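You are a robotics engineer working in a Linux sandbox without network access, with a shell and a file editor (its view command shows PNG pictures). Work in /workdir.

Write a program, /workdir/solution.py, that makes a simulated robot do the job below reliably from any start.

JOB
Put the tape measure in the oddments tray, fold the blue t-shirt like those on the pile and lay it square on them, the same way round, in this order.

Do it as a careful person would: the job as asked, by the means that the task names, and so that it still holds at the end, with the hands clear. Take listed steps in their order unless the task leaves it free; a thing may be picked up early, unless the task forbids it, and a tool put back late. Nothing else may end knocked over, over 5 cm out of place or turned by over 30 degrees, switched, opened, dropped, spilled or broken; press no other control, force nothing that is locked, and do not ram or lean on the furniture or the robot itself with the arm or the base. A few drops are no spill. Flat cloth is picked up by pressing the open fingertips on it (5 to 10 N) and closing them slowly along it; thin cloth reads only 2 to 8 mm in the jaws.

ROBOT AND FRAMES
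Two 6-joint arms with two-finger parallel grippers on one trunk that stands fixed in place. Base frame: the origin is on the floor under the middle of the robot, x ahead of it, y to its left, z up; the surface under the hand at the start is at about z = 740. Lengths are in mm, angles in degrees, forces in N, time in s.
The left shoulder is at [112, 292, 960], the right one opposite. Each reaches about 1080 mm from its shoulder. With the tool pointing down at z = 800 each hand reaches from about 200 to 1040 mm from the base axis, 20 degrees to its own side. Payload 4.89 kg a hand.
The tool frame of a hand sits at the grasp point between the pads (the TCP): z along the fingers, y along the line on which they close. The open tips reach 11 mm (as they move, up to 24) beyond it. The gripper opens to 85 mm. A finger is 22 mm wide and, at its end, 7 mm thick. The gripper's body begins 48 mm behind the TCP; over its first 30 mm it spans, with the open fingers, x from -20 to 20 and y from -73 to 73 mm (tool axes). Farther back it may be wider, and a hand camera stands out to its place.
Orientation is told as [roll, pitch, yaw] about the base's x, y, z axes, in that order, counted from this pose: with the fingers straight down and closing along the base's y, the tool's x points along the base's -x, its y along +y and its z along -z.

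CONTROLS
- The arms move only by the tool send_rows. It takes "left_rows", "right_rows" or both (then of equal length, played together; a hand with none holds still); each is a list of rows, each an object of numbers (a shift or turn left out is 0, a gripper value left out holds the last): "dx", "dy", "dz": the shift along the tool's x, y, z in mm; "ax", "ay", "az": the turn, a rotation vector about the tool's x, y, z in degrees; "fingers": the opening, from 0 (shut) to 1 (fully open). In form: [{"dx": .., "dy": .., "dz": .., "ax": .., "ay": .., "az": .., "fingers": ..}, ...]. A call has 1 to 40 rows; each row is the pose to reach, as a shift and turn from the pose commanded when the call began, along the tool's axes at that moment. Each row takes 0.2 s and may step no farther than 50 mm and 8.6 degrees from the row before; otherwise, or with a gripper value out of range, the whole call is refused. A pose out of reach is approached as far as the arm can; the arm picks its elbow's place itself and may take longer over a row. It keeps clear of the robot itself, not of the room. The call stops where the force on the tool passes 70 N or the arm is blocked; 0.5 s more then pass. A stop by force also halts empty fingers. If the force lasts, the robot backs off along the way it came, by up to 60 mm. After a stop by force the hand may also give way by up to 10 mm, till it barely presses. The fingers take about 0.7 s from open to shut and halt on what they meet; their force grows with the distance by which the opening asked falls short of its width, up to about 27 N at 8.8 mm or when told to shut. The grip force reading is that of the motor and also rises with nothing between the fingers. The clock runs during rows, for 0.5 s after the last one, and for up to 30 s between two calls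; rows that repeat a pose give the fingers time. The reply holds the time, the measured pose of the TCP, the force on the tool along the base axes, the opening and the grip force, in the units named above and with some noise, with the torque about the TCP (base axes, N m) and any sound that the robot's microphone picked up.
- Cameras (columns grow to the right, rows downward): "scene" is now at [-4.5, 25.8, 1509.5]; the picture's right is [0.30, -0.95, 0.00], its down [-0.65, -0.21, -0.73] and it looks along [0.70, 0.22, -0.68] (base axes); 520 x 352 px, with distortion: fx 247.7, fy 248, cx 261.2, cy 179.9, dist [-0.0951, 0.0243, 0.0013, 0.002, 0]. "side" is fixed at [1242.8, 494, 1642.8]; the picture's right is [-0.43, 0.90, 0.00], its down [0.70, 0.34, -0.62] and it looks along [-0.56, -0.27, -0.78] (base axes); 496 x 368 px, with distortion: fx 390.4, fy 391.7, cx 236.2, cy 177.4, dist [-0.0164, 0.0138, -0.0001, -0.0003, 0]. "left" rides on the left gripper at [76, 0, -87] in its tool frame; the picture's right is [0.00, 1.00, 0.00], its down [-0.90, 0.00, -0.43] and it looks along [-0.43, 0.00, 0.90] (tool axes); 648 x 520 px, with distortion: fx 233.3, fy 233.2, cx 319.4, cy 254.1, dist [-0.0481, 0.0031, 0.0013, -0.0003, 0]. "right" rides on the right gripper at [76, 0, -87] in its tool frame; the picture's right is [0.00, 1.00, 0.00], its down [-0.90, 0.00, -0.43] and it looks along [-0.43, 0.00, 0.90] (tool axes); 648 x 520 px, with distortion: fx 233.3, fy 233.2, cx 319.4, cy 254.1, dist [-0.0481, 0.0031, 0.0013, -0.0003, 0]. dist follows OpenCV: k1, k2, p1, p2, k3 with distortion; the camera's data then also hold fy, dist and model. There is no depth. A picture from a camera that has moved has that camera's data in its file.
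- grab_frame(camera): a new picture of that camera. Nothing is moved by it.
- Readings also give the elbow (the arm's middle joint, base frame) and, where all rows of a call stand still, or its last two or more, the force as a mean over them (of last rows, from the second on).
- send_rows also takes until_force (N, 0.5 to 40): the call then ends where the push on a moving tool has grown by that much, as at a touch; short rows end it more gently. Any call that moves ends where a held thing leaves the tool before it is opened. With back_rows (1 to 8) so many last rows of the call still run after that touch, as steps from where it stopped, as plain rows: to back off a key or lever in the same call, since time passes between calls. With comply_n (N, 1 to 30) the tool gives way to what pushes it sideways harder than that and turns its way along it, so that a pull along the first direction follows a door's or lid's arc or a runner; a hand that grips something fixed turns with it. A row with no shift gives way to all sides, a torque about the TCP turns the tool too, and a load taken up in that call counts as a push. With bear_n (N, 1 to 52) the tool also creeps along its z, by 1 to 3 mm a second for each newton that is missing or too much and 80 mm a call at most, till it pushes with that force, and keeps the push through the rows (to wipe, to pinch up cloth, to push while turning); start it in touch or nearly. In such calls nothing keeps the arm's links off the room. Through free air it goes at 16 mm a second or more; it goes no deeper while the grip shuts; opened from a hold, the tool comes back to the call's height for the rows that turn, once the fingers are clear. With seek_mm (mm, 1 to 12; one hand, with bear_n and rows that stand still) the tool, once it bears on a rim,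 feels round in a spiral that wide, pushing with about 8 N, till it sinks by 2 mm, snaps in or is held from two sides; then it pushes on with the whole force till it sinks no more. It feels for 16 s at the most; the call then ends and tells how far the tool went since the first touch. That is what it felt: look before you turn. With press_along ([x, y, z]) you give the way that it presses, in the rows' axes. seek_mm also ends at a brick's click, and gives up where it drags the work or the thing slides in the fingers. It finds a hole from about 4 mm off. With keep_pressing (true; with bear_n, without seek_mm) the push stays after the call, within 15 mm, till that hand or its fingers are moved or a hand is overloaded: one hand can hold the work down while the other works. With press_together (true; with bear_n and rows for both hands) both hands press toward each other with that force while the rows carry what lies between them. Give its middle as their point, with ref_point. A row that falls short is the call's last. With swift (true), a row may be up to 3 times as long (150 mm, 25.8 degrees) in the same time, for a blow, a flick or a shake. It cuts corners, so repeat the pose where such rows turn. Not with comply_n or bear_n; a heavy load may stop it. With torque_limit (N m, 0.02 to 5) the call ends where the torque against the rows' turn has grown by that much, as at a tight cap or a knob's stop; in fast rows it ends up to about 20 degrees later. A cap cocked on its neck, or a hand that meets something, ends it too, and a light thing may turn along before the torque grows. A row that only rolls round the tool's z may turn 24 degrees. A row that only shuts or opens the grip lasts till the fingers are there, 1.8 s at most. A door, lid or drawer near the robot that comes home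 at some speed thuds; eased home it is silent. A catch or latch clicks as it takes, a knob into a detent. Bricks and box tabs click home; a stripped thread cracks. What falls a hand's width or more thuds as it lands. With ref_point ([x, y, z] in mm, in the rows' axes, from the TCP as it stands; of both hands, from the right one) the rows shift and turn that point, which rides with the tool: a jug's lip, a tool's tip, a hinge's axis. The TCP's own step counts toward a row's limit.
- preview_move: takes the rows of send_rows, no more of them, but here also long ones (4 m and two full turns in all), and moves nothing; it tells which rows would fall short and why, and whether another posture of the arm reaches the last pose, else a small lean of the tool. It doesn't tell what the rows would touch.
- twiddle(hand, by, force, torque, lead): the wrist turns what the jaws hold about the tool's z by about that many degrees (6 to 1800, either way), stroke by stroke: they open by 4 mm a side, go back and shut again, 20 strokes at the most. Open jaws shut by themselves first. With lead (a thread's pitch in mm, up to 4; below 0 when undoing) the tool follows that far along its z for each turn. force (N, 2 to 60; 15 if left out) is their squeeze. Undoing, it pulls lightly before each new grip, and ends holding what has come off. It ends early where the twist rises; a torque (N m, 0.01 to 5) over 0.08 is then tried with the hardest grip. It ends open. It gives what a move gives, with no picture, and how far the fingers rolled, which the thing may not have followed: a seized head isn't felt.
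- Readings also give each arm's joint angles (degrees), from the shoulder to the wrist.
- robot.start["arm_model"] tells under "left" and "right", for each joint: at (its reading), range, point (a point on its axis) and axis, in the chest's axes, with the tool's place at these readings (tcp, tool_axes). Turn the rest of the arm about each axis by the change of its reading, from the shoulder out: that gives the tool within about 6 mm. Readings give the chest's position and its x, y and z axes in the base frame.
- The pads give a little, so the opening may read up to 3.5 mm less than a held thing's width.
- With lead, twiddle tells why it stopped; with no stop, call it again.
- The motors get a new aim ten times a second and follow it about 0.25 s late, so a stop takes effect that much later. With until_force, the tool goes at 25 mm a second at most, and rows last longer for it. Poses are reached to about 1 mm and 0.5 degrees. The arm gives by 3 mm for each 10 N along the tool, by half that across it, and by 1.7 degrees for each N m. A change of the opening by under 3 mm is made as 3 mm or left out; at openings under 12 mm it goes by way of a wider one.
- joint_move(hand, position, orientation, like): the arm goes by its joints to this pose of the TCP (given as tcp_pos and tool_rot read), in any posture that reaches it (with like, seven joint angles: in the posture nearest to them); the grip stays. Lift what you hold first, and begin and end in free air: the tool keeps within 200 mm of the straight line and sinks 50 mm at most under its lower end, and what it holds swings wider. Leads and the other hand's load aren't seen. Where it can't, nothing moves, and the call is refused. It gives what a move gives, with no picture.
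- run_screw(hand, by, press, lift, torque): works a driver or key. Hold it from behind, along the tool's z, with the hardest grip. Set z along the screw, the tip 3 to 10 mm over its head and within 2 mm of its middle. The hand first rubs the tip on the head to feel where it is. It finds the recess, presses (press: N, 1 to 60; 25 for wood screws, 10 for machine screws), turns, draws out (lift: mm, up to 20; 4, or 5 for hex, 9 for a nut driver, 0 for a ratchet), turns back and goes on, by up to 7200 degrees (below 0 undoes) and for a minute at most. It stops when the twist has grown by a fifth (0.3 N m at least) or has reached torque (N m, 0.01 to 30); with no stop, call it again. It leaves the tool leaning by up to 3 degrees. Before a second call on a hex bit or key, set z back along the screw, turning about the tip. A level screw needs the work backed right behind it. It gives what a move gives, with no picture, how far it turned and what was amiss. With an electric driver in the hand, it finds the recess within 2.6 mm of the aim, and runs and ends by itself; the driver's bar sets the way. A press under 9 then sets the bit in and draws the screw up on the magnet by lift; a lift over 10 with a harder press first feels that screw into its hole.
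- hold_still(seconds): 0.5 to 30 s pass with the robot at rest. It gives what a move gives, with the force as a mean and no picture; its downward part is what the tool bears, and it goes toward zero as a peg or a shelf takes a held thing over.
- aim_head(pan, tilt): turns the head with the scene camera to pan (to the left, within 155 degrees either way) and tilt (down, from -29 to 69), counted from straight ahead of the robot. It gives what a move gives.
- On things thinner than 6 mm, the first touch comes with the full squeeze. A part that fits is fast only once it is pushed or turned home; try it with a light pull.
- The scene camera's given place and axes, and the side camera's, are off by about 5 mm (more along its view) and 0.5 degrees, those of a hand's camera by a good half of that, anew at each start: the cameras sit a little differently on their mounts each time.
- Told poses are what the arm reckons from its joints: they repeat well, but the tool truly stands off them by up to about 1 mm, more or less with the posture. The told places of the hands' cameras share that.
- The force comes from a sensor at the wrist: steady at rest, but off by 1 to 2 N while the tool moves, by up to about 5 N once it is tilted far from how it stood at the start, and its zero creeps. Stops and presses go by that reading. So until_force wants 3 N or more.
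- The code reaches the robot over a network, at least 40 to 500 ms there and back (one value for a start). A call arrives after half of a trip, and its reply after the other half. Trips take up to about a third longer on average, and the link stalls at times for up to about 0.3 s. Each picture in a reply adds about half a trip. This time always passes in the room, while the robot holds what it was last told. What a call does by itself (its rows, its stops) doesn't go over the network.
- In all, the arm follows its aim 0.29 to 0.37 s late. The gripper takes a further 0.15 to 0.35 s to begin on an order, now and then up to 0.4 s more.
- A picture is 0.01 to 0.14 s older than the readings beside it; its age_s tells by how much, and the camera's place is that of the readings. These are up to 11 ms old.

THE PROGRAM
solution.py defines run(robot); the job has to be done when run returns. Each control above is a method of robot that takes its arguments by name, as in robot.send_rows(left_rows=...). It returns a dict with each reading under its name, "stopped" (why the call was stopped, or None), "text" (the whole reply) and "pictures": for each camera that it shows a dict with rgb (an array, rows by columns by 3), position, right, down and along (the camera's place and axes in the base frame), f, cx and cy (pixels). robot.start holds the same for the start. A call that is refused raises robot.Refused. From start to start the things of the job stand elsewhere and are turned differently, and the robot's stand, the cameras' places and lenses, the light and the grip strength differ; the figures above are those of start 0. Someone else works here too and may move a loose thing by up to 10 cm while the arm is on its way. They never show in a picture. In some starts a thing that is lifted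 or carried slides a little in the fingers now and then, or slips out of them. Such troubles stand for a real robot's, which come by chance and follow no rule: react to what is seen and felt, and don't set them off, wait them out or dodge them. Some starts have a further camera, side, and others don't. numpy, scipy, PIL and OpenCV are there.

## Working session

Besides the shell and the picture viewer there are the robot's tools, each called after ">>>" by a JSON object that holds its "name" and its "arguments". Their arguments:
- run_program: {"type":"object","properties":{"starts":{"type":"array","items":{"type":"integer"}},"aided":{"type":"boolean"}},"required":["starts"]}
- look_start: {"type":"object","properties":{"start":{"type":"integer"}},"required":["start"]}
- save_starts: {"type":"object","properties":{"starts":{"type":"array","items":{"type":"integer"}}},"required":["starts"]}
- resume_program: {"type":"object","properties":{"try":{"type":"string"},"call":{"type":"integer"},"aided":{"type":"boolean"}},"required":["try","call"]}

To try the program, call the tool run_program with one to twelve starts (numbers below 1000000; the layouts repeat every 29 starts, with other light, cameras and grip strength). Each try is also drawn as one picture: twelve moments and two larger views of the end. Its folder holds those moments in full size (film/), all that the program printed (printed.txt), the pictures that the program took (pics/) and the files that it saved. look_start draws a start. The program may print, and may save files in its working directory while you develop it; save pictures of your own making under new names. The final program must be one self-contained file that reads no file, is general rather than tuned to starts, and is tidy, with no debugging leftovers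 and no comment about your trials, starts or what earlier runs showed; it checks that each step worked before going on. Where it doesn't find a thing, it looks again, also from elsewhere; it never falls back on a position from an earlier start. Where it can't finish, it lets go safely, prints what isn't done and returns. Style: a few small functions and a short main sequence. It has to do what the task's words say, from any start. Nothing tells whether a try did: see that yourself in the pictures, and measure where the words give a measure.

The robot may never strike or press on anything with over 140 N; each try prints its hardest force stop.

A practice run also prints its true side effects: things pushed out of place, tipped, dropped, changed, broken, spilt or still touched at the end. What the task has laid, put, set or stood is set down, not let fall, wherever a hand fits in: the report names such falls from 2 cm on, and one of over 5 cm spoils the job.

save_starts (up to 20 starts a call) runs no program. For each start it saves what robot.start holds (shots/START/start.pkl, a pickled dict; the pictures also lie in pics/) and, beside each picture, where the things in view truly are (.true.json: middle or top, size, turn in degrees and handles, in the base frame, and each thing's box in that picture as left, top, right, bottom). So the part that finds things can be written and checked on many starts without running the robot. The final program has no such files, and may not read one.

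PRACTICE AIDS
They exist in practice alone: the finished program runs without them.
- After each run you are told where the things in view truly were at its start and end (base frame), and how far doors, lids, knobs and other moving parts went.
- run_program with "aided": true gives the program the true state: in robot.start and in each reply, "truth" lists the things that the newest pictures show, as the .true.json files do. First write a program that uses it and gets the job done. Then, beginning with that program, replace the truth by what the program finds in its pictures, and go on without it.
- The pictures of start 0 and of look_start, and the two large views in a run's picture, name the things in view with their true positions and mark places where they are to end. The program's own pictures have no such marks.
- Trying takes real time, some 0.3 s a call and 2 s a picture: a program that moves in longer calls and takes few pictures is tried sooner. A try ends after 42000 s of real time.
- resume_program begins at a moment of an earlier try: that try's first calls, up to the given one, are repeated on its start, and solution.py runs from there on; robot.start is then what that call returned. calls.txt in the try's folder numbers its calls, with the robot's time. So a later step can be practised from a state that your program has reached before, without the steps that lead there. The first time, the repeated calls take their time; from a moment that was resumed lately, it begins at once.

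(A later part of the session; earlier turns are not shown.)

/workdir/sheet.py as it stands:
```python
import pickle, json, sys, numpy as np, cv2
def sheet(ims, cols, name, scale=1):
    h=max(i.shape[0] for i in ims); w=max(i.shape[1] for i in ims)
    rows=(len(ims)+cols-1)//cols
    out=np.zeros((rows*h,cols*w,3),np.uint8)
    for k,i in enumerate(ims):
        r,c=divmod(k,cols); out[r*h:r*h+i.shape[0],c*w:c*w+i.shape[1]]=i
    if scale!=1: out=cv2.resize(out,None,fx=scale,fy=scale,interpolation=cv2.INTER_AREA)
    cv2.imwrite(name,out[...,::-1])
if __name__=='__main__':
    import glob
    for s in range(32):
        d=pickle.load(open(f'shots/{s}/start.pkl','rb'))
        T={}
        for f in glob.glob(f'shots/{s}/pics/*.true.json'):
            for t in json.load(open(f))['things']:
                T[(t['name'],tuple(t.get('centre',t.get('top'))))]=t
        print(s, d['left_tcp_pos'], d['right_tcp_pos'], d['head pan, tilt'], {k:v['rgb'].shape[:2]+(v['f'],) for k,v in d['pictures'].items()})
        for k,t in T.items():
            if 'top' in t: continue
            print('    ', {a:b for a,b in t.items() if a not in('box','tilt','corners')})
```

View /workdir/v/t.png

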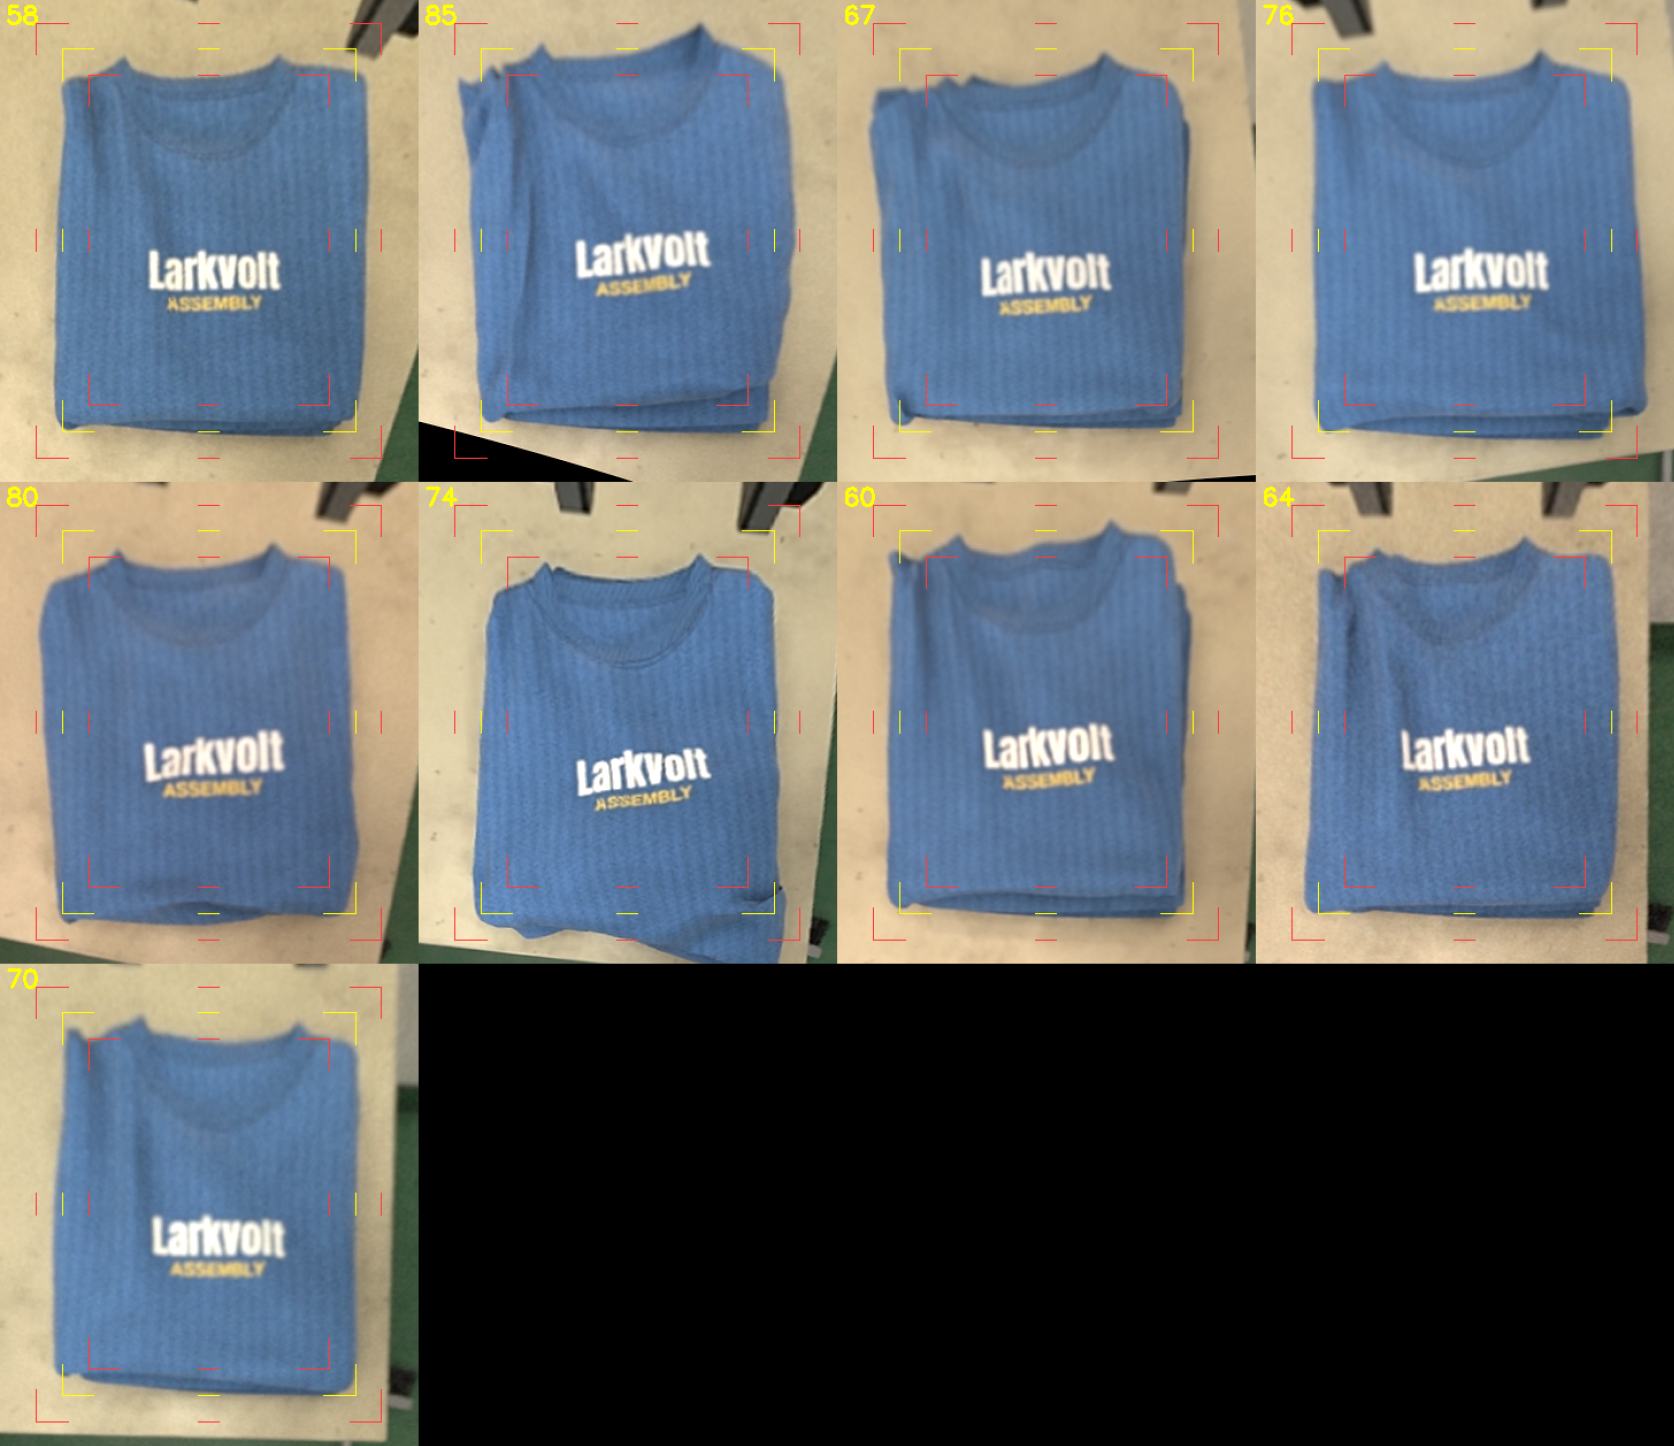

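```bash
cd /workdir; cat pics.py | head -40; tail -25 runs/012_start77/log.txt | cut -c1-420; ls runs/012_start72
```

```text
import pickle,numpy as np,os,sys,cv2
from lib import *
from sheet import sheet
run=sys.argv[1]; names=sys.argv[2].split(','); cols=int(sys.argv[3]); scale=float(sys.argv[4]); ims=[]
for s in sys.argv[5:]:
    for n in names:
        top=n.startswith('^'); f=f'runs/{run}_start{s}/{n.lstrip("^")}.pkl'
        if not os.path.exists(f): im=np.zeros((10,10,3),np.uint8)
        else:
            p=pickle.load(open(f,'rb')); kw=dict(x=(550,1150),y=(-350,750),mm=1.8)
            if n.startswith('^^'): kw=dict(x=(580,1180),y=(-400,200),mm=1.25)
            im=grid(topview(p,775 if n.startswith('^^') else 748,**kw),**kw) if top else p['rgb'].copy()
            cv2.putText(im,f'{s} {n}',(40,20),0,.6,(255,255,0),2)
        ims.append(im)
sheet(ims,cols,'v/t.png',scale)
bring_to_tray2 t=21.9  l [758, 656, 868] lean 0 F[0, 0, 0] gap 53.6@36.4 | r [639, -329, 1100] lean 10 F[0, 0, 0] gap 85.1@0.0
set_down1 t=24.6  l [696, 746, 780] lean 0 F[0, 0, 0] gap 53.6@35.7 | r [639, -329, 1100] lean 10 F[0, 1, 0] gap 85.1@0.1
set_down2 FALSE t=27.3 stopped in row 7 (left hand): the force on the tool changed by as much l [696, 746, 746] lean 0 F[0, 0, 1] gap 53.6@35.6 | r [639, -329, 1100] lean 10 F[-1, 1, 1] gap 85.1@0.1
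89.3, -4.6] right_elbow: [95.0, -416.0, 1384.0] left joints allow a turn about the tool's z of: [180.0, -160.0] chest position: [-0.1, 0.1, 960.1] chest axes: [[1.0, 0.0, 0.0], [0.0, 1.0, 0.0], [0.0, 0.0, 1.0]] head pan, tilt: [19.3, 41.8] stopped in row 7 (left hand): the force on the tool changed by as much as was asked; the commanded pose now lies on the row's line, as far along as the tool got
jaws_set_down1 t=28.8  l [696, 746, 746] lean 0 F[0, 0, 0] gap 66.4@0.1 | r [639, -329, 1100] lean 10 F[-1, 0, 0] gap 85.1@0.2
stow_tape1 t=30.9  l [696, 747, 856] lean 1 F[0, 0, 0] gap 66.4@0.0 | r [639, -329, 1100] lean 10 F[-1, 0, 0] gap 85.1@0.0
survey2 t=34.3  l [679, 418, 1129] lean 18 F[-1, 1, -1] gap 66.4@0.0 | r [680, -120, 1130] lean 18 F[-1, 0, 1] gap 85.1@0.1
#read_scene Scene(edge=np.float64(599.0), pile=Box(middle=array([830.2, -62.7, 779. ]), turn=-3.8140792846679688), tray=Box(middle=array([700., 746., 740.]), turn=0.0), tape=array([696.3, 755.7, 740. ]), corners={'left': Box(middle=array([811.5, 602.3, 740. ]), turn=np.float64(-14.997413200375256)), 'right': Box(middle=array([883.3, 143.1, 740. ]), turn=np.float64(36.72306937511095))})
hem_grips1 t=39.2  l [818, 573, 839] lean 0 F[0, 0, 0] gap 36.5@0.0 | r [879, 173, 841] lean 24 F[-1, 1, 2] gap 36.0@0.2
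#hem_grips  corners={'left': Box(middle=array([811.5, 602.3, 740. ]), turn=np.float64(-14.997413200375256)), 'right': Box(middle=array([883.3, 143.1, 740. ]), turn=np.float64(36.72306937511095))} seen={'left': Box(middle=array([812.5, 601.6, 740. ]), turn=np.float64(-14.997413200375256)), 'right': Box(middle=array([879.1, 135.5, 740. ]), turn=np.float64(36.72306937511095))}
spread_pinch1 t=42.0  l [819, 572, 745] lean 0 F[0, 0, 0] gap 36.5@0.0 | r [874, 165, 749] lean 21 F[0, 1, 1] gap 36.0@0.1
jaws_spread_pinch1 t=45.5  l [820, 572, 743] lean 0 F[-1, -2, 7] gap 3.5@26.9 | r [876, 167, 745] lean 21 F[-1, 1, 5] gap 1.9@36.6
spread_pinch2 t=46.7  l [818, 572, 746] lean 0 F[0, 0, 0] gap 3.5@26.4 | r [874, 165, 750] lean 21 F[-1, 1, 1] gap 1.9@36.9
jaws_spread_pinch2 t=48.5  l [818, 572, 747] lean 0 F[0, 0, 0] gap 32.3@0.1 | r [874, 166, 750] lean 21 F[-1, 0, 1] gap 32.0@0.0
spread_pinch3 t=50.2  l [818, 572, 817] lean 0 F[0, 0, 0] gap 32.3@0.1 | r [867, 160, 819] lean 21 F[-1, 1, 1] gap 32.0@0.0
spread_pinch4 t=52.0  l [819, 572, 860] lean 1 F[0, 0, -1] gap 32.3@0.2 | r [874, 166, 864] lean 23 F[-1, 0, 0] gap 32.0@0.1
survey3 t=55.4  l [680, 421, 1130] lean 18 F[-1, 1, -2] gap 32.3@0.1 | r [680, -120, 1130] lean 18 F[0, 1, 0] gap 32.0@0.0
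#read_scene Scene(edge=np.float64(599.0), pile=Box(middle=array([830. , -62.9, 779. ]), turn=-3.5763320922851562), tray=Box(middle=array([700., 746., 740.]), turn=0.0), tape=array([696. , 755.9, 740. ]), corners={'left': Box(middle=array([811.5, 606.3, 740. ]), turn=np.float64(-14.40466579206877)), 'right': Box(middle=array([1144.9,  280.9,  740. ]), turn=np.float64(122.6731559700059))})
hem_grips2 FALSE t=60.7  l [784, 536, 914] lean 5 F[-1, 0, -1] gap 35.5@0.1 | r [999, 171, 918] lean 62 F[-2, 2, 2] gap 36.0@0.0
ach, approached as far as the arm can: row 16 (row 16: joint 3 at its end (1 is at the shoulder); short by 8.0 mm and 3.0 degrees) left joints allow a turn about the tool's z of: [140.0, -200.0] right joints allow a turn about the tool's z of: [230.0, -110.0] chest position: [0.0, 0.2, 960.1] chest axes: [[1.0, 0.0, -0.0001], [0.0, 1.0, -0.0001], [0.0001, 0.0001, 1.0]] head pan, tilt: [19.3, 41.8]
#hem_grips  corners={'left': Box(middle=array([811.5, 606.3, 740. ]), turn=np.float64(-14.40466579206877)), 'right': Box(middle=array([1144.9,  280.9,  740. ]), turn=np.float64(122.6731559700059))}
#spread 
Not done: fold the t-shirt and lay it square on the pile (an arm fell short of its goal).
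jaws_give_up1 t=62.8  l [784, 536, 915] lean 5 F[0, 0, 0] gap 85.1@0.1 | r [999, 171, 918] lean 63 F[-2, 2, 2] gap 85.1@0.1
give_up1 t=64.7  l [784, 536, 989] lean 5 F[0, 0, -1] gap 85.1@0.0 | r [998, 171, 990] lean 71 F[-2, 3, 2] gap 85.1@0.1
a.pkl
b.pkl
bring_to_tray1_left.pkl
calls.txt
film
film.png
hem_grips1_left.pkl
hem_grips1_right.pkl
log.txt
pics
printed.txt
solution.py
survey1_left.pkl
survey1_right.pkl
survey2_left.pkl
survey2_right.pkl
take_tape1_left.pkl
waist_grips1_left.pkl
waist_grips2_left.pkl
waist_grips3_left.pkl
waist_grips4_left.pkl
```

```bash
cd /workdir; python3 pics.py 012 waist_grips1_left 4 .65 58 85 67 72 76 78 80 74 60 64 70
```

```text
(no output)
```

View /workdir/v/t.png

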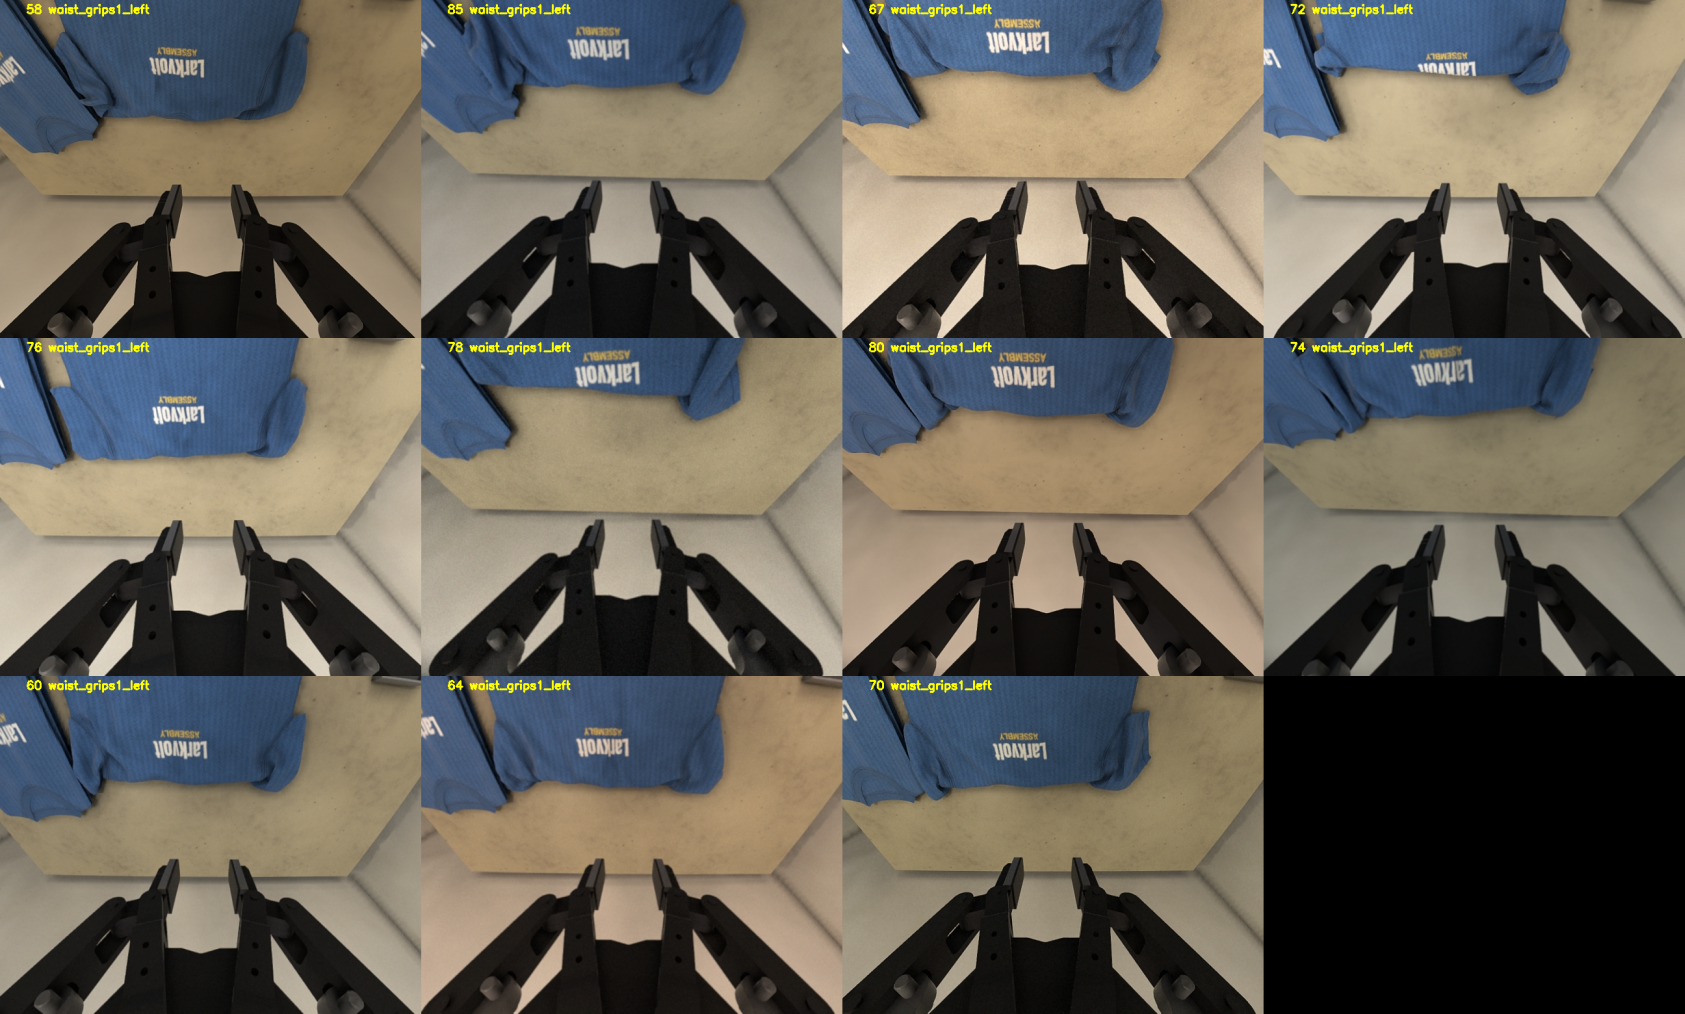

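```bash
cd /workdir; for s in 58 85 67 72 76 78 80 74 60 64 70; do echo == $s; grep -E '^(spread[0-9]|jaws_spread[0-9_]|    [ab] )' runs/012_start$s/log.txt | cut -c1-200; done
```

```text
== 58
jaws_spread_pinch1 t=52.5  l [837, 469, 742] lean 1 F[-1, -1, 6] gap 4.8@4.9 | r [837, 67, 743] lean 1 F[0, 0, 6] gap 4.0@38.4
jaws_spread_pinch2 t=59.2  l [837, 469, 743] lean 1 F[0, 0, 1] gap 4.8@4.3 | r [837, 67, 742] lean 1 F[0, 0, 6] gap 4.0@38.4
spread1 t=66.6  l [691, 451, 1471] lean 45 F[-2, -4, 2] gap 4.8@4.7 | r [692, 1, 1471] lean 48 F[-2, 2, -2] gap 4.0@38.8
    a {'own_corners': [[683.0, 462.0, 1453.0], [690.0, -8.0, 1451.0], [718.0, -36.0, 934.0], [698.0, 478.0, 953.0]], 'neck': [710.0, 229.0, 839.0], 'top_z': 1489.0, 'lies_open': 0.09, 'corners': [[755
spread2 t=70.3  l [956, 453, 1324] lean 45 F[-2, -4, 3] gap 5.2@5.7 | r [956, 2, 1328] lean 67 F[-3, 2, -3] gap 4.0@39.1
spread3 t=76.3  l [526, 453, 609] lean 14 F[0, -3, 1] gap 4.8@4.4 | r [529, 5, 609] lean 15 F[0, 2, 1] gap 3.5@38.3
    b {'own_corners': [[512.0, 464.0, 597.0], [517.0, -5.0, 594.0], [956.0, 29.0, 801.0], [930.0, 480.0, 741.0]], 'neck': [925.0, 221.0, 742.0], 'top_z': 803.0, 'lies_open': 0.68, 'corners': [[995.0, 
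jaws_spread1 t=79.2  l [527, 454, 610] lean 15 F[-1, 0, 1] gap 42.8@0.0 | r [529, 4, 608] lean 15 F[0, 0, 1] gap 42.8@0.2
spread4 t=82.0  l [483, 451, 880] lean 10 F[-1, 0, 0] gap 42.8@0.0 | r [482, 1, 879] lean 10 F[-1, 0, 0] gap 42.8@0.0
== 85
jaws_spread_pinch1 t=60.8  l [791, 452, 743] lean 0 F[0, -1, 6] gap 3.6@40.6 | r [798, 44, 742] lean 0 F[-1, 1, 7] gap 3.6@40.6
spread1 t=67.4  l [735, 444, 1471] lean 46 F[0, -3, -1] gap 3.6@40.7 | r [740, -3, 1472] lean 52 F[0, 2, -2] gap 3.6@40.8
    a {'own_corners': [[732.0, 456.0, 1456.0], [737.0, -9.0, 1450.0], [781.0, -40.0, 940.0], [735.0, 460.0, 946.0]], 'neck': [755.0, 212.0, 840.0], 'top_z': 1490.0, 'lies_open': 0.09, 'corners': [[820
spread2 t=70.4  l [972, 448, 1295] lean 45 F[0, -4, -1] gap 3.6@41.0 | r [972, -3, 1295] lean 65 F[-1, 3, -2] gap 3.6@40.2
spread3 t=75.9  l [568, 447, 611] lean 14 F[0, -2, 0] gap 3.6@40.8 | r [574, 1, 609] lean 15 F[0, 2, 0] gap 3.6@40.9
    b {'own_corners': [[558.0, 458.0, 599.0], [560.0, -6.0, 593.0], [992.0, -33.0, 783.0], [981.0, 470.0, 741.0]], 'neck': [889.0, 209.0, 742.0], 'top_z': 812.0, 'lies_open': 0.64, 'corners': [[1036.0
jaws_spread1 t=77.6  l [568, 447, 611] lean 15 F[0, 0, 0] gap 42.4@0.0 | r [574, 1, 608] lean 15 F[0, 0, 0] gap 42.8@0.0
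spread4 t=80.2  l [529, 447, 880] lean 10 F[0, 1, 0] gap 42.4@0.0 | r [529, -5, 880] lean 10 F[0, 0, 0] gap 42.8@0.2
== 67
jaws_spread_pinch1 t=93.3  l [849, 458, 743] lean 1 F[0, -1, 6] gap 3.6@36.6 | r [842, 57, 743] lean 1 F[0, 0, 6] gap 4.4@23.5
spread1 t=100.4  l [742, 459, 1472] lean 45 F[-1, -3, 1] gap 3.6@36.7 | r [742, 12, 1471] lean 53 F[-2, 4, -2] gap 4.4@23.3
    a {'own_corners': [[735.0, 469.0, 1454.0], [740.0, 3.0, 1448.0], [762.0, -11.0, 934.0], [744.0, 477.0, 949.0]], 'neck': [754.0, 237.0, 838.0], 'top_z': 1490.0, 'lies_open': 0.08, 'corners': [[806.
spread2 t=104.1  l [964, 461, 1285] lean 45 F[-1, -4, 2] gap 3.6@37.1 | r [963, 11, 1287] lean 64 F[-2, 4, -1] gap 4.4@23.8
spread3 t=109.8  l [577, 461, 607] lean 15 F[0, -3, 1] gap 3.1@36.9 | r [581, 12, 608] lean 15 F[-1, 3, 0] gap 4.4@23.0
    b {'own_corners': [[562.0, 471.0, 595.0], [565.0, 1.0, 593.0], [926.0, -27.0, 741.0], [979.0, 487.0, 741.0]], 'neck': [848.0, 236.0, 742.0], 'top_z': 784.0, 'lies_open': 0.61, 'corners': [[1026.0,
jaws_spread1 t=112.2  l [577, 462, 608] lean 15 F[0, 0, 1] gap 42.4@0.1 | r [580, 12, 607] lean 15 F[-1, 0, 0] gap 42.4@0.1
spread4 t=115.0  l [532, 460, 880] lean 10 F[0, 0, 1] gap 42.4@0.0 | r [530, 10, 879] lean 10 F[0, 0, 0] gap 42.4@0.0
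== 72
jaws_spread_pinch1 t=45.0  l [851, 588, 743] lean 0 F[-1, 0, 6] gap 4.8@6.9 | r [802, 188, 743] lean 11 F[0, 0, 6] gap 4.8@7.6
jaws_spread_pinch2 t=51.9  l [851, 588, 744] lean 0 F[0, 0, 0] gap 4.8@6.2 | r [802, 188, 745] lean 11 F[0, 0, 1] gap 4.4@6.7
spread1 t=58.6  l [695, 597, 1470] lean 45 F[0, -2, 0] gap 4.4@5.8 | r [696, 144, 1470] lean 64 F[-1, 4, 0] gap 4.4@6.8
    a {'own_corners': [[689.0, 607.0, 1451.0], [684.0, 141.0, 1447.0], [696.0, 147.0, 892.0], [693.0, 627.0, 946.0]], 'neck': [709.0, 418.0, 818.0], 'top_z': 1488.0, 'lies_open': 0.09, 'corners': [[74
spread2 t=61.5  l [898, 595, 1265] lean 45 F[0, -2, 0] gap 4.4@5.7 | r [898, 144, 1265] lean 68 F[-1, 4, 1] gap 4.4@6.8
spread3 t=67.0  l [531, 593, 610] lean 15 F[0, -1, 0] gap 4.4@5.8 | r [528, 149, 611] lean 15 F[0, 1, 0] gap 4.4@6.6
    b {'own_corners': [[517.0, 603.0, 597.0], [511.0, 136.0, 604.0], [812.0, 137.0, 741.0], [922.0, 626.0, 741.0]], 'neck': [692.0, 414.0, 742.0], 'top_z': 796.0, 'lies_open': 0.55, 'corners': [[915.0
jaws_spread1 t=68.7  l [531, 593, 610] lean 15 F[0, 1, 0] gap 42.4@0.0 | r [528, 149, 611] lean 15 F[0, 0, 0] gap 42.4@0.1
spread4 t=71.3  l [484, 596, 880] lean 10 F[0, 0, 0] gap 42.4@0.1 | r [485, 144, 880] lean 10 F[0, 0, 0] gap 42.4@0.0
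== 76
jaws_spread_pinch1 t=43.6  l [747, 459, 742] lean 0 F[0, 1, 6] gap 3.7@20.3 | r [757, 45, 743] lean 0 F[-1, 1, 6] gap 4.3@2.0
jaws_spread_pinch2 t=45.5  l [747, 459, 742] lean 0 F[0, 0, 6] gap 3.7@19.6 | r [757, 45, 743] lean 0 F[0, 0, 2] gap 2.8@19.8
spread1 t=52.0  l [688, 474, 1469] lean 45 F[3, -1, -1] gap 3.7@19.2 | r [685, 21, 1469] lean 49 F[0, 3, 0] gap 2.5@19.5
    a {'own_corners': [[683.0, 484.0, 1455.0], [686.0, 17.0, 1454.0], [696.0, 11.0, 934.0], [692.0, 487.0, 946.0]], 'neck': [703.0, 257.0, 831.0], 'top_z': 1492.0, 'lies_open': 0.09, 'corners': [[747.
spread2 t=54.9  l [946, 475, 1322] lean 45 F[3, -1, 0] gap 3.7@19.8 | r [945, 24, 1321] lean 67 F[-1, 3, 1] gap 2.5@20.2
spread3 t=60.5  l [525, 472, 608] lean 15 F[2, -1, 0] gap 3.7@19.9 | r [522, 30, 610] lean 15 F[0, 1, 0] gap 2.5@19.9
    b {'own_corners': [[514.0, 482.0, 597.0], [518.0, 28.0, 595.0], [937.0, -2.0, 741.0], [943.0, 498.0, 741.0]], 'neck': [886.0, 250.0, 742.0], 'top_z': 774.0, 'lies_open': 0.68, 'corners': [[993.0, 
jaws_spread1 t=62.4  l [525, 471, 608] lean 15 F[2, 1, 0] gap 42.5@0.0 | r [522, 30, 610] lean 15 F[1, 0, 0] gap 42.5@0.1
spread4 t=65.0  l [477, 473, 880] lean 10 F[1, 1, 0] gap 42.5@0.0 | r [477, 23, 880] lean 10 F[0, 0, 0] gap 42.5@0.0
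== 78
jaws_spread_pinch1 t=44.5  l [806, 466, 743] lean 0 F[0, 0, 5] gap 5.7@3.7 | r [782, 56, 742] lean 0 F[0, 1, 6] gap 4.9@4.3
jaws_spread_pinch2 t=50.8  l [806, 465, 743] lean 0 F[0, -1, 3] gap 4.2@25.1 | r [782, 56, 743] lean 0 F[1, 2, 1] gap 4.6@4.0
spread1 t=57.3  l [743, 456, 1470] lean 45 F[-1, -5, 4] gap 3.4@24.3 | r [744, 7, 1470] lean 53 F[1, 5, 0] gap 4.2@2.8
    a {'own_corners': [[736.0, 469.0, 1455.0], [730.0, -2.0, 1451.0], [741.0, 18.0, 887.0], [756.0, 488.0, 948.0]], 'neck': [760.0, 285.0, 816.0], 'top_z': 1488.0, 'lies_open': 0.08, 'corners': [[814.
spread2 t=60.2  l [967, 458, 1286] lean 45 F[-1, -4, 4] gap 3.4@24.4 | r [966, 8, 1286] lean 64 F[1, 6, 0] gap 4.2@2.8
spread3 t=65.5  l [578, 458, 610] lean 15 F[0, -3, 2] gap 3.4@24.7 | r [578, 11, 610] lean 15 F[1, 3, 1] gap 4.2@3.2
    b {'own_corners': [[565.0, 471.0, 600.0], [565.0, -2.0, 599.0], [879.0, -9.0, 741.0], [979.0, 508.0, 741.0]], 'neck': [787.0, 286.0, 742.0], 'top_z': 792.0, 'lies_open': 0.57, 'corners': [[969.0, 
jaws_spread1 t=67.2  l [578, 458, 610] lean 15 F[0, -1, 2] gap 42.9@0.0 | r [578, 12, 610] lean 15 F[0, 1, 0] gap 43.3@0.1
spread4 t=69.8  l [532, 459, 880] lean 10 F[0, -1, 1] gap 42.9@0.1 | r [533, 9, 880] lean 10 F[0, 1, 0] gap 43.3@0.2
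== 80
jaws_spread_pinch1 t=40.3  l [843, 522, 742] lean 0 F[-1, 0, 6] gap 3.5@35.7 | r [850, 119, 744] lean 10 F[1, 0, 6] gap 3.5@35.8
spread1 t=46.9  l [741, 447, 1471] lean 45 F[-3, -2, 0] gap 3.5@35.9 | r [740, -3, 1470] lean 53 F[1, 2, 1] gap 3.5@35.5
    a {'own_corners': [[733.0, 457.0, 1453.0], [739.0, -12.0, 1451.0], [757.0, -21.0, 934.0], [750.0, 481.0, 954.0]], 'neck': [753.0, 239.0, 844.0], 'top_z': 1494.0, 'lies_open': 0.09, 'corners': [[80
spread2 t=49.9  l [970, 448, 1291] lean 45 F[-3, -2, 0] gap 3.5@36.3 | r [970, -4, 1290] lean 64 F[1, 2, 1] gap 3.5@35.7
spread3 t=55.4  l [576, 449, 609] lean 15 F[-2, -3, 1] gap 3.5@35.9 | r [580, 0, 608] lean 15 F[0, 3, 1] gap 3.5@36.0
    b {'own_corners': [[560.0, 460.0, 599.0], [569.0, -9.0, 593.0], [985.0, -12.0, 743.0], [978.0, 478.0, 741.0]], 'neck': [868.0, 234.0, 742.0], 'top_z': 792.0, 'lies_open': 0.63, 'corners': [[1031.0
jaws_spread1 t=57.2  l [576, 449, 609] lean 15 F[-1, 1, 0] gap 42.9@0.1 | r [581, 1, 608] lean 15 F[0, 0, 0] gap 42.9@0.0
spread4 t=59.8  l [532, 448, 880] lean 10 F[-1, 0, 0] gap 42.9@0.0 | r [532, -3, 880] lean 10 F[0, 0, 0] gap 42.9@0.0
== 74
jaws_spread_pinch1 t=89.8  l [824, 484, 742] lean 1 F[-1, -1, 7] gap 5.2@8.8 | r [799, 78, 742] lean 0 F[1, 2, 7] gap 2.9@43.2
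jaws_spread_pinch2 t=96.3  l [824, 484, 743] lean 1 F[0, -1, 0] gap 5.2@8.2 | r [799, 78, 742] lean 0 F[0, 2, 8] gap 2.9@43.2
spread1 t=103.0  l [743, 416, 1471] lean 45 F[2, -6, -3] gap 4.8@7.8 | r [745, -37, 1471] lean 50 F[2, 3, 1] gap 2.9@42.8
    a {'own_corners': [[735.0, 428.0, 1452.0], [743.0, -46.0, 1456.0], [753.0, -51.0, 931.0], [736.0, 417.0, 954.0]], 'neck': [752.0, 189.0, 829.0], 'top_z': 1491.0, 'lies_open': 0.08, 'corners': [[81
spread2 t=106.2  l [982, 417, 1300] lean 45 F[1, -5, -3] gap 4.8@7.3 | r [981, -33, 1301] lean 64 F[1, 3, 2] gap 2.9@42.9
spread3 t=111.8  l [577, 421, 607] lean 15 F[1, -3, -1] gap 4.8@7.8 | r [579, -30, 608] lean 15 F[0, 2, 1] gap 2.9@42.9
    b {'own_corners': [[562.0, 430.0, 592.0], [570.0, -40.0, 596.0], [974.0, -36.0, 764.0], [964.0, 452.0, 749.0]], 'neck': [884.0, 187.0, 742.0], 'top_z': 791.0, 'lies_open': 0.62, 'corners': [[1031.
jaws_spread1 t=113.7  l [578, 422, 608] lean 15 F[0, -1, -2] gap 42.8@0.0 | r [580, -30, 608] lean 15 F[0, 0, 1] gap 42.8@0.0
spread4 t=116.4  l [533, 416, 880] lean 10 F[1, -1, -1] gap 42.8@0.0 | r [534, -33, 880] lean 10 F[0, -1, 1] gap 42.8@0.0
== 60
jaws_spread_pinch1 t=41.6  l [802, 612, 742] lean 0 F[-1, 0, 6] gap 3.1@45.1 | r [844, 210, 745] lean 21 F[0, -1, 6] gap 3.1@44.5
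spread1 t=48.5  l [690, 521, 1471] lean 45 F[-2, -4, -2] gap 3.1@44.7 | r [689, 75, 1471] lean 54 F[-1, 3, 1] gap 3.1@45.1
    a {'own_corners': [[684.0, 533.0, 1456.0], [683.0, 67.0, 1451.0], [699.0, 58.0, 929.0], [690.0, 539.0, 963.0]], 'neck': [709.0, 305.0, 833.0], 'top_z': 1490.0, 'lies_open': 0.09, 'corners': [[760.
spread2 t=51.8  l [927, 524, 1299] lean 45 F[-2, -4, -2] gap 3.1@45.2 | r [928, 72, 1300] lean 67 F[-2, 4, 1] gap 3.1@45.1
spread3 t=57.4  l [525, 524, 609] lean 15 F[-1, -3, 0] gap 3.1@44.6 | r [525, 75, 610] lean 15 F[0, 3, 1] gap 3.1@44.5
    b {'own_corners': [[512.0, 537.0, 599.0], [509.0, 64.0, 598.0], [933.0, 66.0, 741.0], [919.0, 549.0, 750.0]], 'neck': [830.0, 300.0, 742.0], 'top_z': 792.0, 'lies_open': 0.64, 'corners': [[991.0, 
jaws_spread1 t=59.2  l [525, 524, 609] lean 15 F[-1, 0, 0] gap 42.5@0.1 | r [526, 75, 609] lean 15 F[0, 0, 0] gap 41.9@0.1
spread4 t=61.8  l [478, 523, 880] lean 10 F[0, 0, -1] gap 42.5@0.0 | r [479, 74, 881] lean 10 F[0, 0, 0] gap 41.9@0.0
== 64
jaws_spread_pinch1 t=47.0  l [847, 564, 742] lean 0 F[0, 0, 7] gap 4.2@28.6 | r [852, 158, 744] lean 15 F[0, 0, 7] gap 1.9@29.0
jaws_spread_pinch2 t=50.0  l [846, 564, 747] lean 0 F[0, 0, 0] gap 32.7@0.1 | r [848, 156, 748] lean 14 F[0, 0, 0] gap 31.9@0.0
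jaws_spread_pinch3 t=69.1  l [849, 564, 742] lean 0 F[-1, -1, 7] gap 4.2@29.6 | r [851, 161, 745] lean 15 F[0, 1, 7] gap 2.3@25.8
spread1 t=76.1  l [693, 504, 1471] lean 45 F[1, -4, -2] gap 4.2@29.0 | r [690, 55, 1471] lean 52 F[0, 3, -1] gap 2.3@26.1
    a {'own_corners': [[686.0, 514.0, 1453.0], [686.0, 61.0, 1452.0], [694.0, 47.0, 930.0], [723.0, 525.0, 963.0]], 'neck': [703.0, 313.0, 835.0], 'top_z': 1493.0, 'lies_open': 0.1, 'corners': [[771.0
spread2 t=79.8  l [933, 505, 1306] lean 45 F[1, -4, -1] gap 4.2@29.1 | r [934, 53, 1306] lean 66 F[-1, 4, 0] gap 2.3@26.4
spread3 t=85.6  l [524, 504, 609] lean 14 F[0, -3, 0] gap 4.2@28.5 | r [530, 58, 609] lean 15 F[0, 3, 0] gap 2.3@26.1
    b {'own_corners': [[509.0, 515.0, 597.0], [521.0, 68.0, 596.0], [943.0, 34.0, 741.0], [931.0, 543.0, 747.0]], 'neck': [852.0, 306.0, 742.0], 'top_z': 781.0, 'lies_open': 0.64, 'corners': [[979.0, 
jaws_spread1 t=88.0  l [524, 506, 610] lean 15 F[1, 0, 0] gap 42.9@0.0 | r [530, 57, 607] lean 15 F[0, 0, 0] gap 42.6@0.1
spread4 t=90.8  l [482, 504, 880] lean 10 F[1, 0, 0] gap 42.9@0.1 | r [481, 55, 880] lean 10 F[-1, 0, -1] gap 42.6@0.1
== 70
jaws_spread_pinch1 t=46.1  l [813, 629, 743] lean 0 F[1, 0, 6] gap 5.2@8.9 | r [778, 226, 745] lean 13 F[1, 2, 6] gap 2.9@38.0
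jaws_spread_pinch2 t=52.5  l [813, 629, 743] lean 0 F[0, 0, 2] gap 5.2@8.6 | r [778, 226, 745] lean 13 F[1, 2, 6] gap 2.9@38.5
spread1 t=59.4  l [694, 499, 1470] lean 45 F[1, 0, -2] gap 5.2@8.7 | r [689, 52, 1470] lean 53 F[1, 3, -2] gap 2.9@37.4
    a {'own_corners': [[688.0, 511.0, 1453.0], [683.0, 42.0, 1451.0], [688.0, 42.0, 924.0], [681.0, 514.0, 958.0]], 'neck': [708.0, 286.0, 825.0], 'top_z': 1488.0, 'lies_open': 0.09, 'corners': [[745.
spread2 t=62.5  l [941, 499, 1311] lean 45 F[0, 0, -2] gap 5.2@8.5 | r [941, 50, 1311] lean 68 F[1, 4, -2] gap 2.9@38.1
spread3 t=68.1  l [530, 499, 607] lean 15 F[1, -1, 0] gap 5.2@8.0 | r [527, 52, 610] lean 15 F[0, 3, 0] gap 2.9@38.3
    b {'own_corners': [[517.0, 510.0, 595.0], [510.0, 40.0, 600.0], [960.0, 41.0, 741.0], [931.0, 550.0, 744.0]], 'neck': [853.0, 274.0, 742.0], 'top_z': 789.0, 'lies_open': 0.67, 'corners': [[1000.0,
jaws_spread1 t=70.0  l [530, 499, 608] lean 15 F[0, 1, 0] gap 43.2@0.1 | r [527, 52, 609] lean 15 F[0, 0, 0] gap 42.8@0.0
spread4 t=72.6  l [483, 499, 880] lean 10 F[0, 1, -1] gap 43.2@0.0 | r [484, 48, 880] lean 10 F[0, 0, -1] gap 42.8@0.1
```

```bash
cd /workdir; python3 pics.py 012 ^waist_grips1_left 3 .9 58 85 67 72 76 78 80 74 60 64 70
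```

```text
(no output)
```

View /workdir/v/t.png

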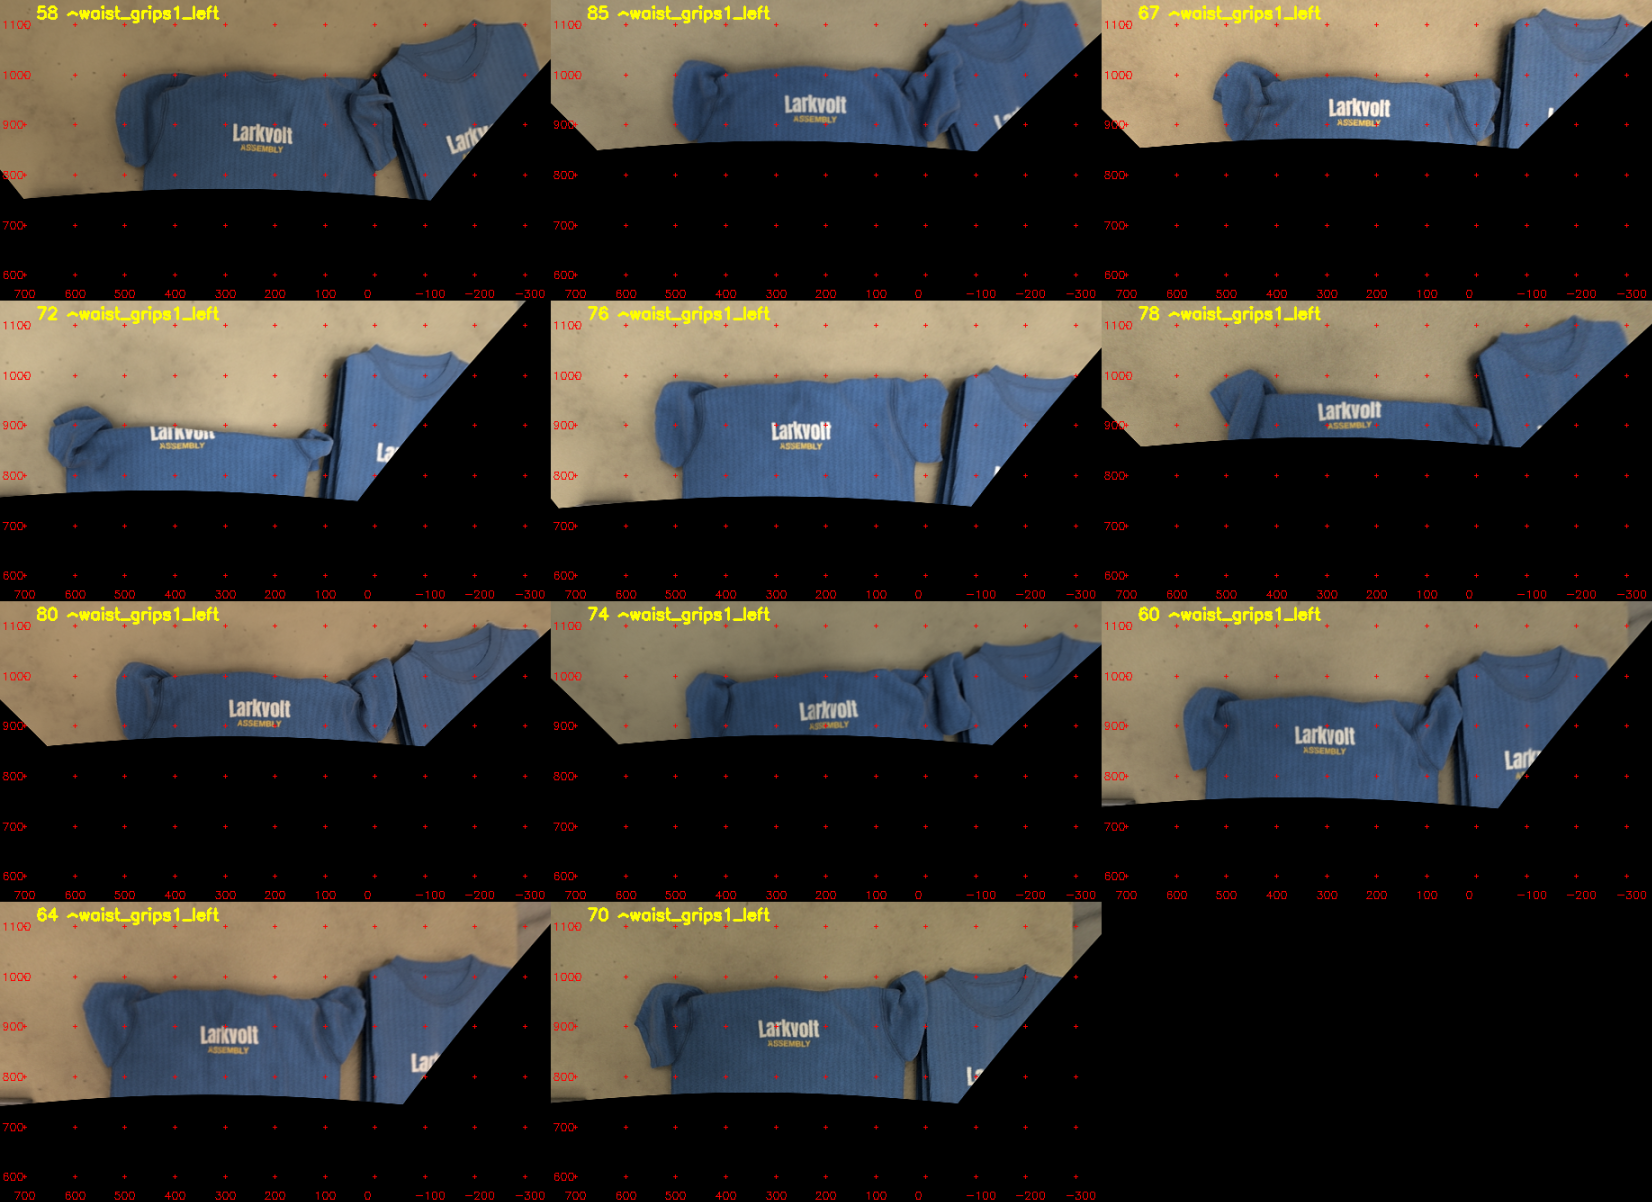

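```bash
cd /workdir; python3 pics.py 012 a,b 4 .85 72 78 67 70 76 74
```

```text
(no output)
```

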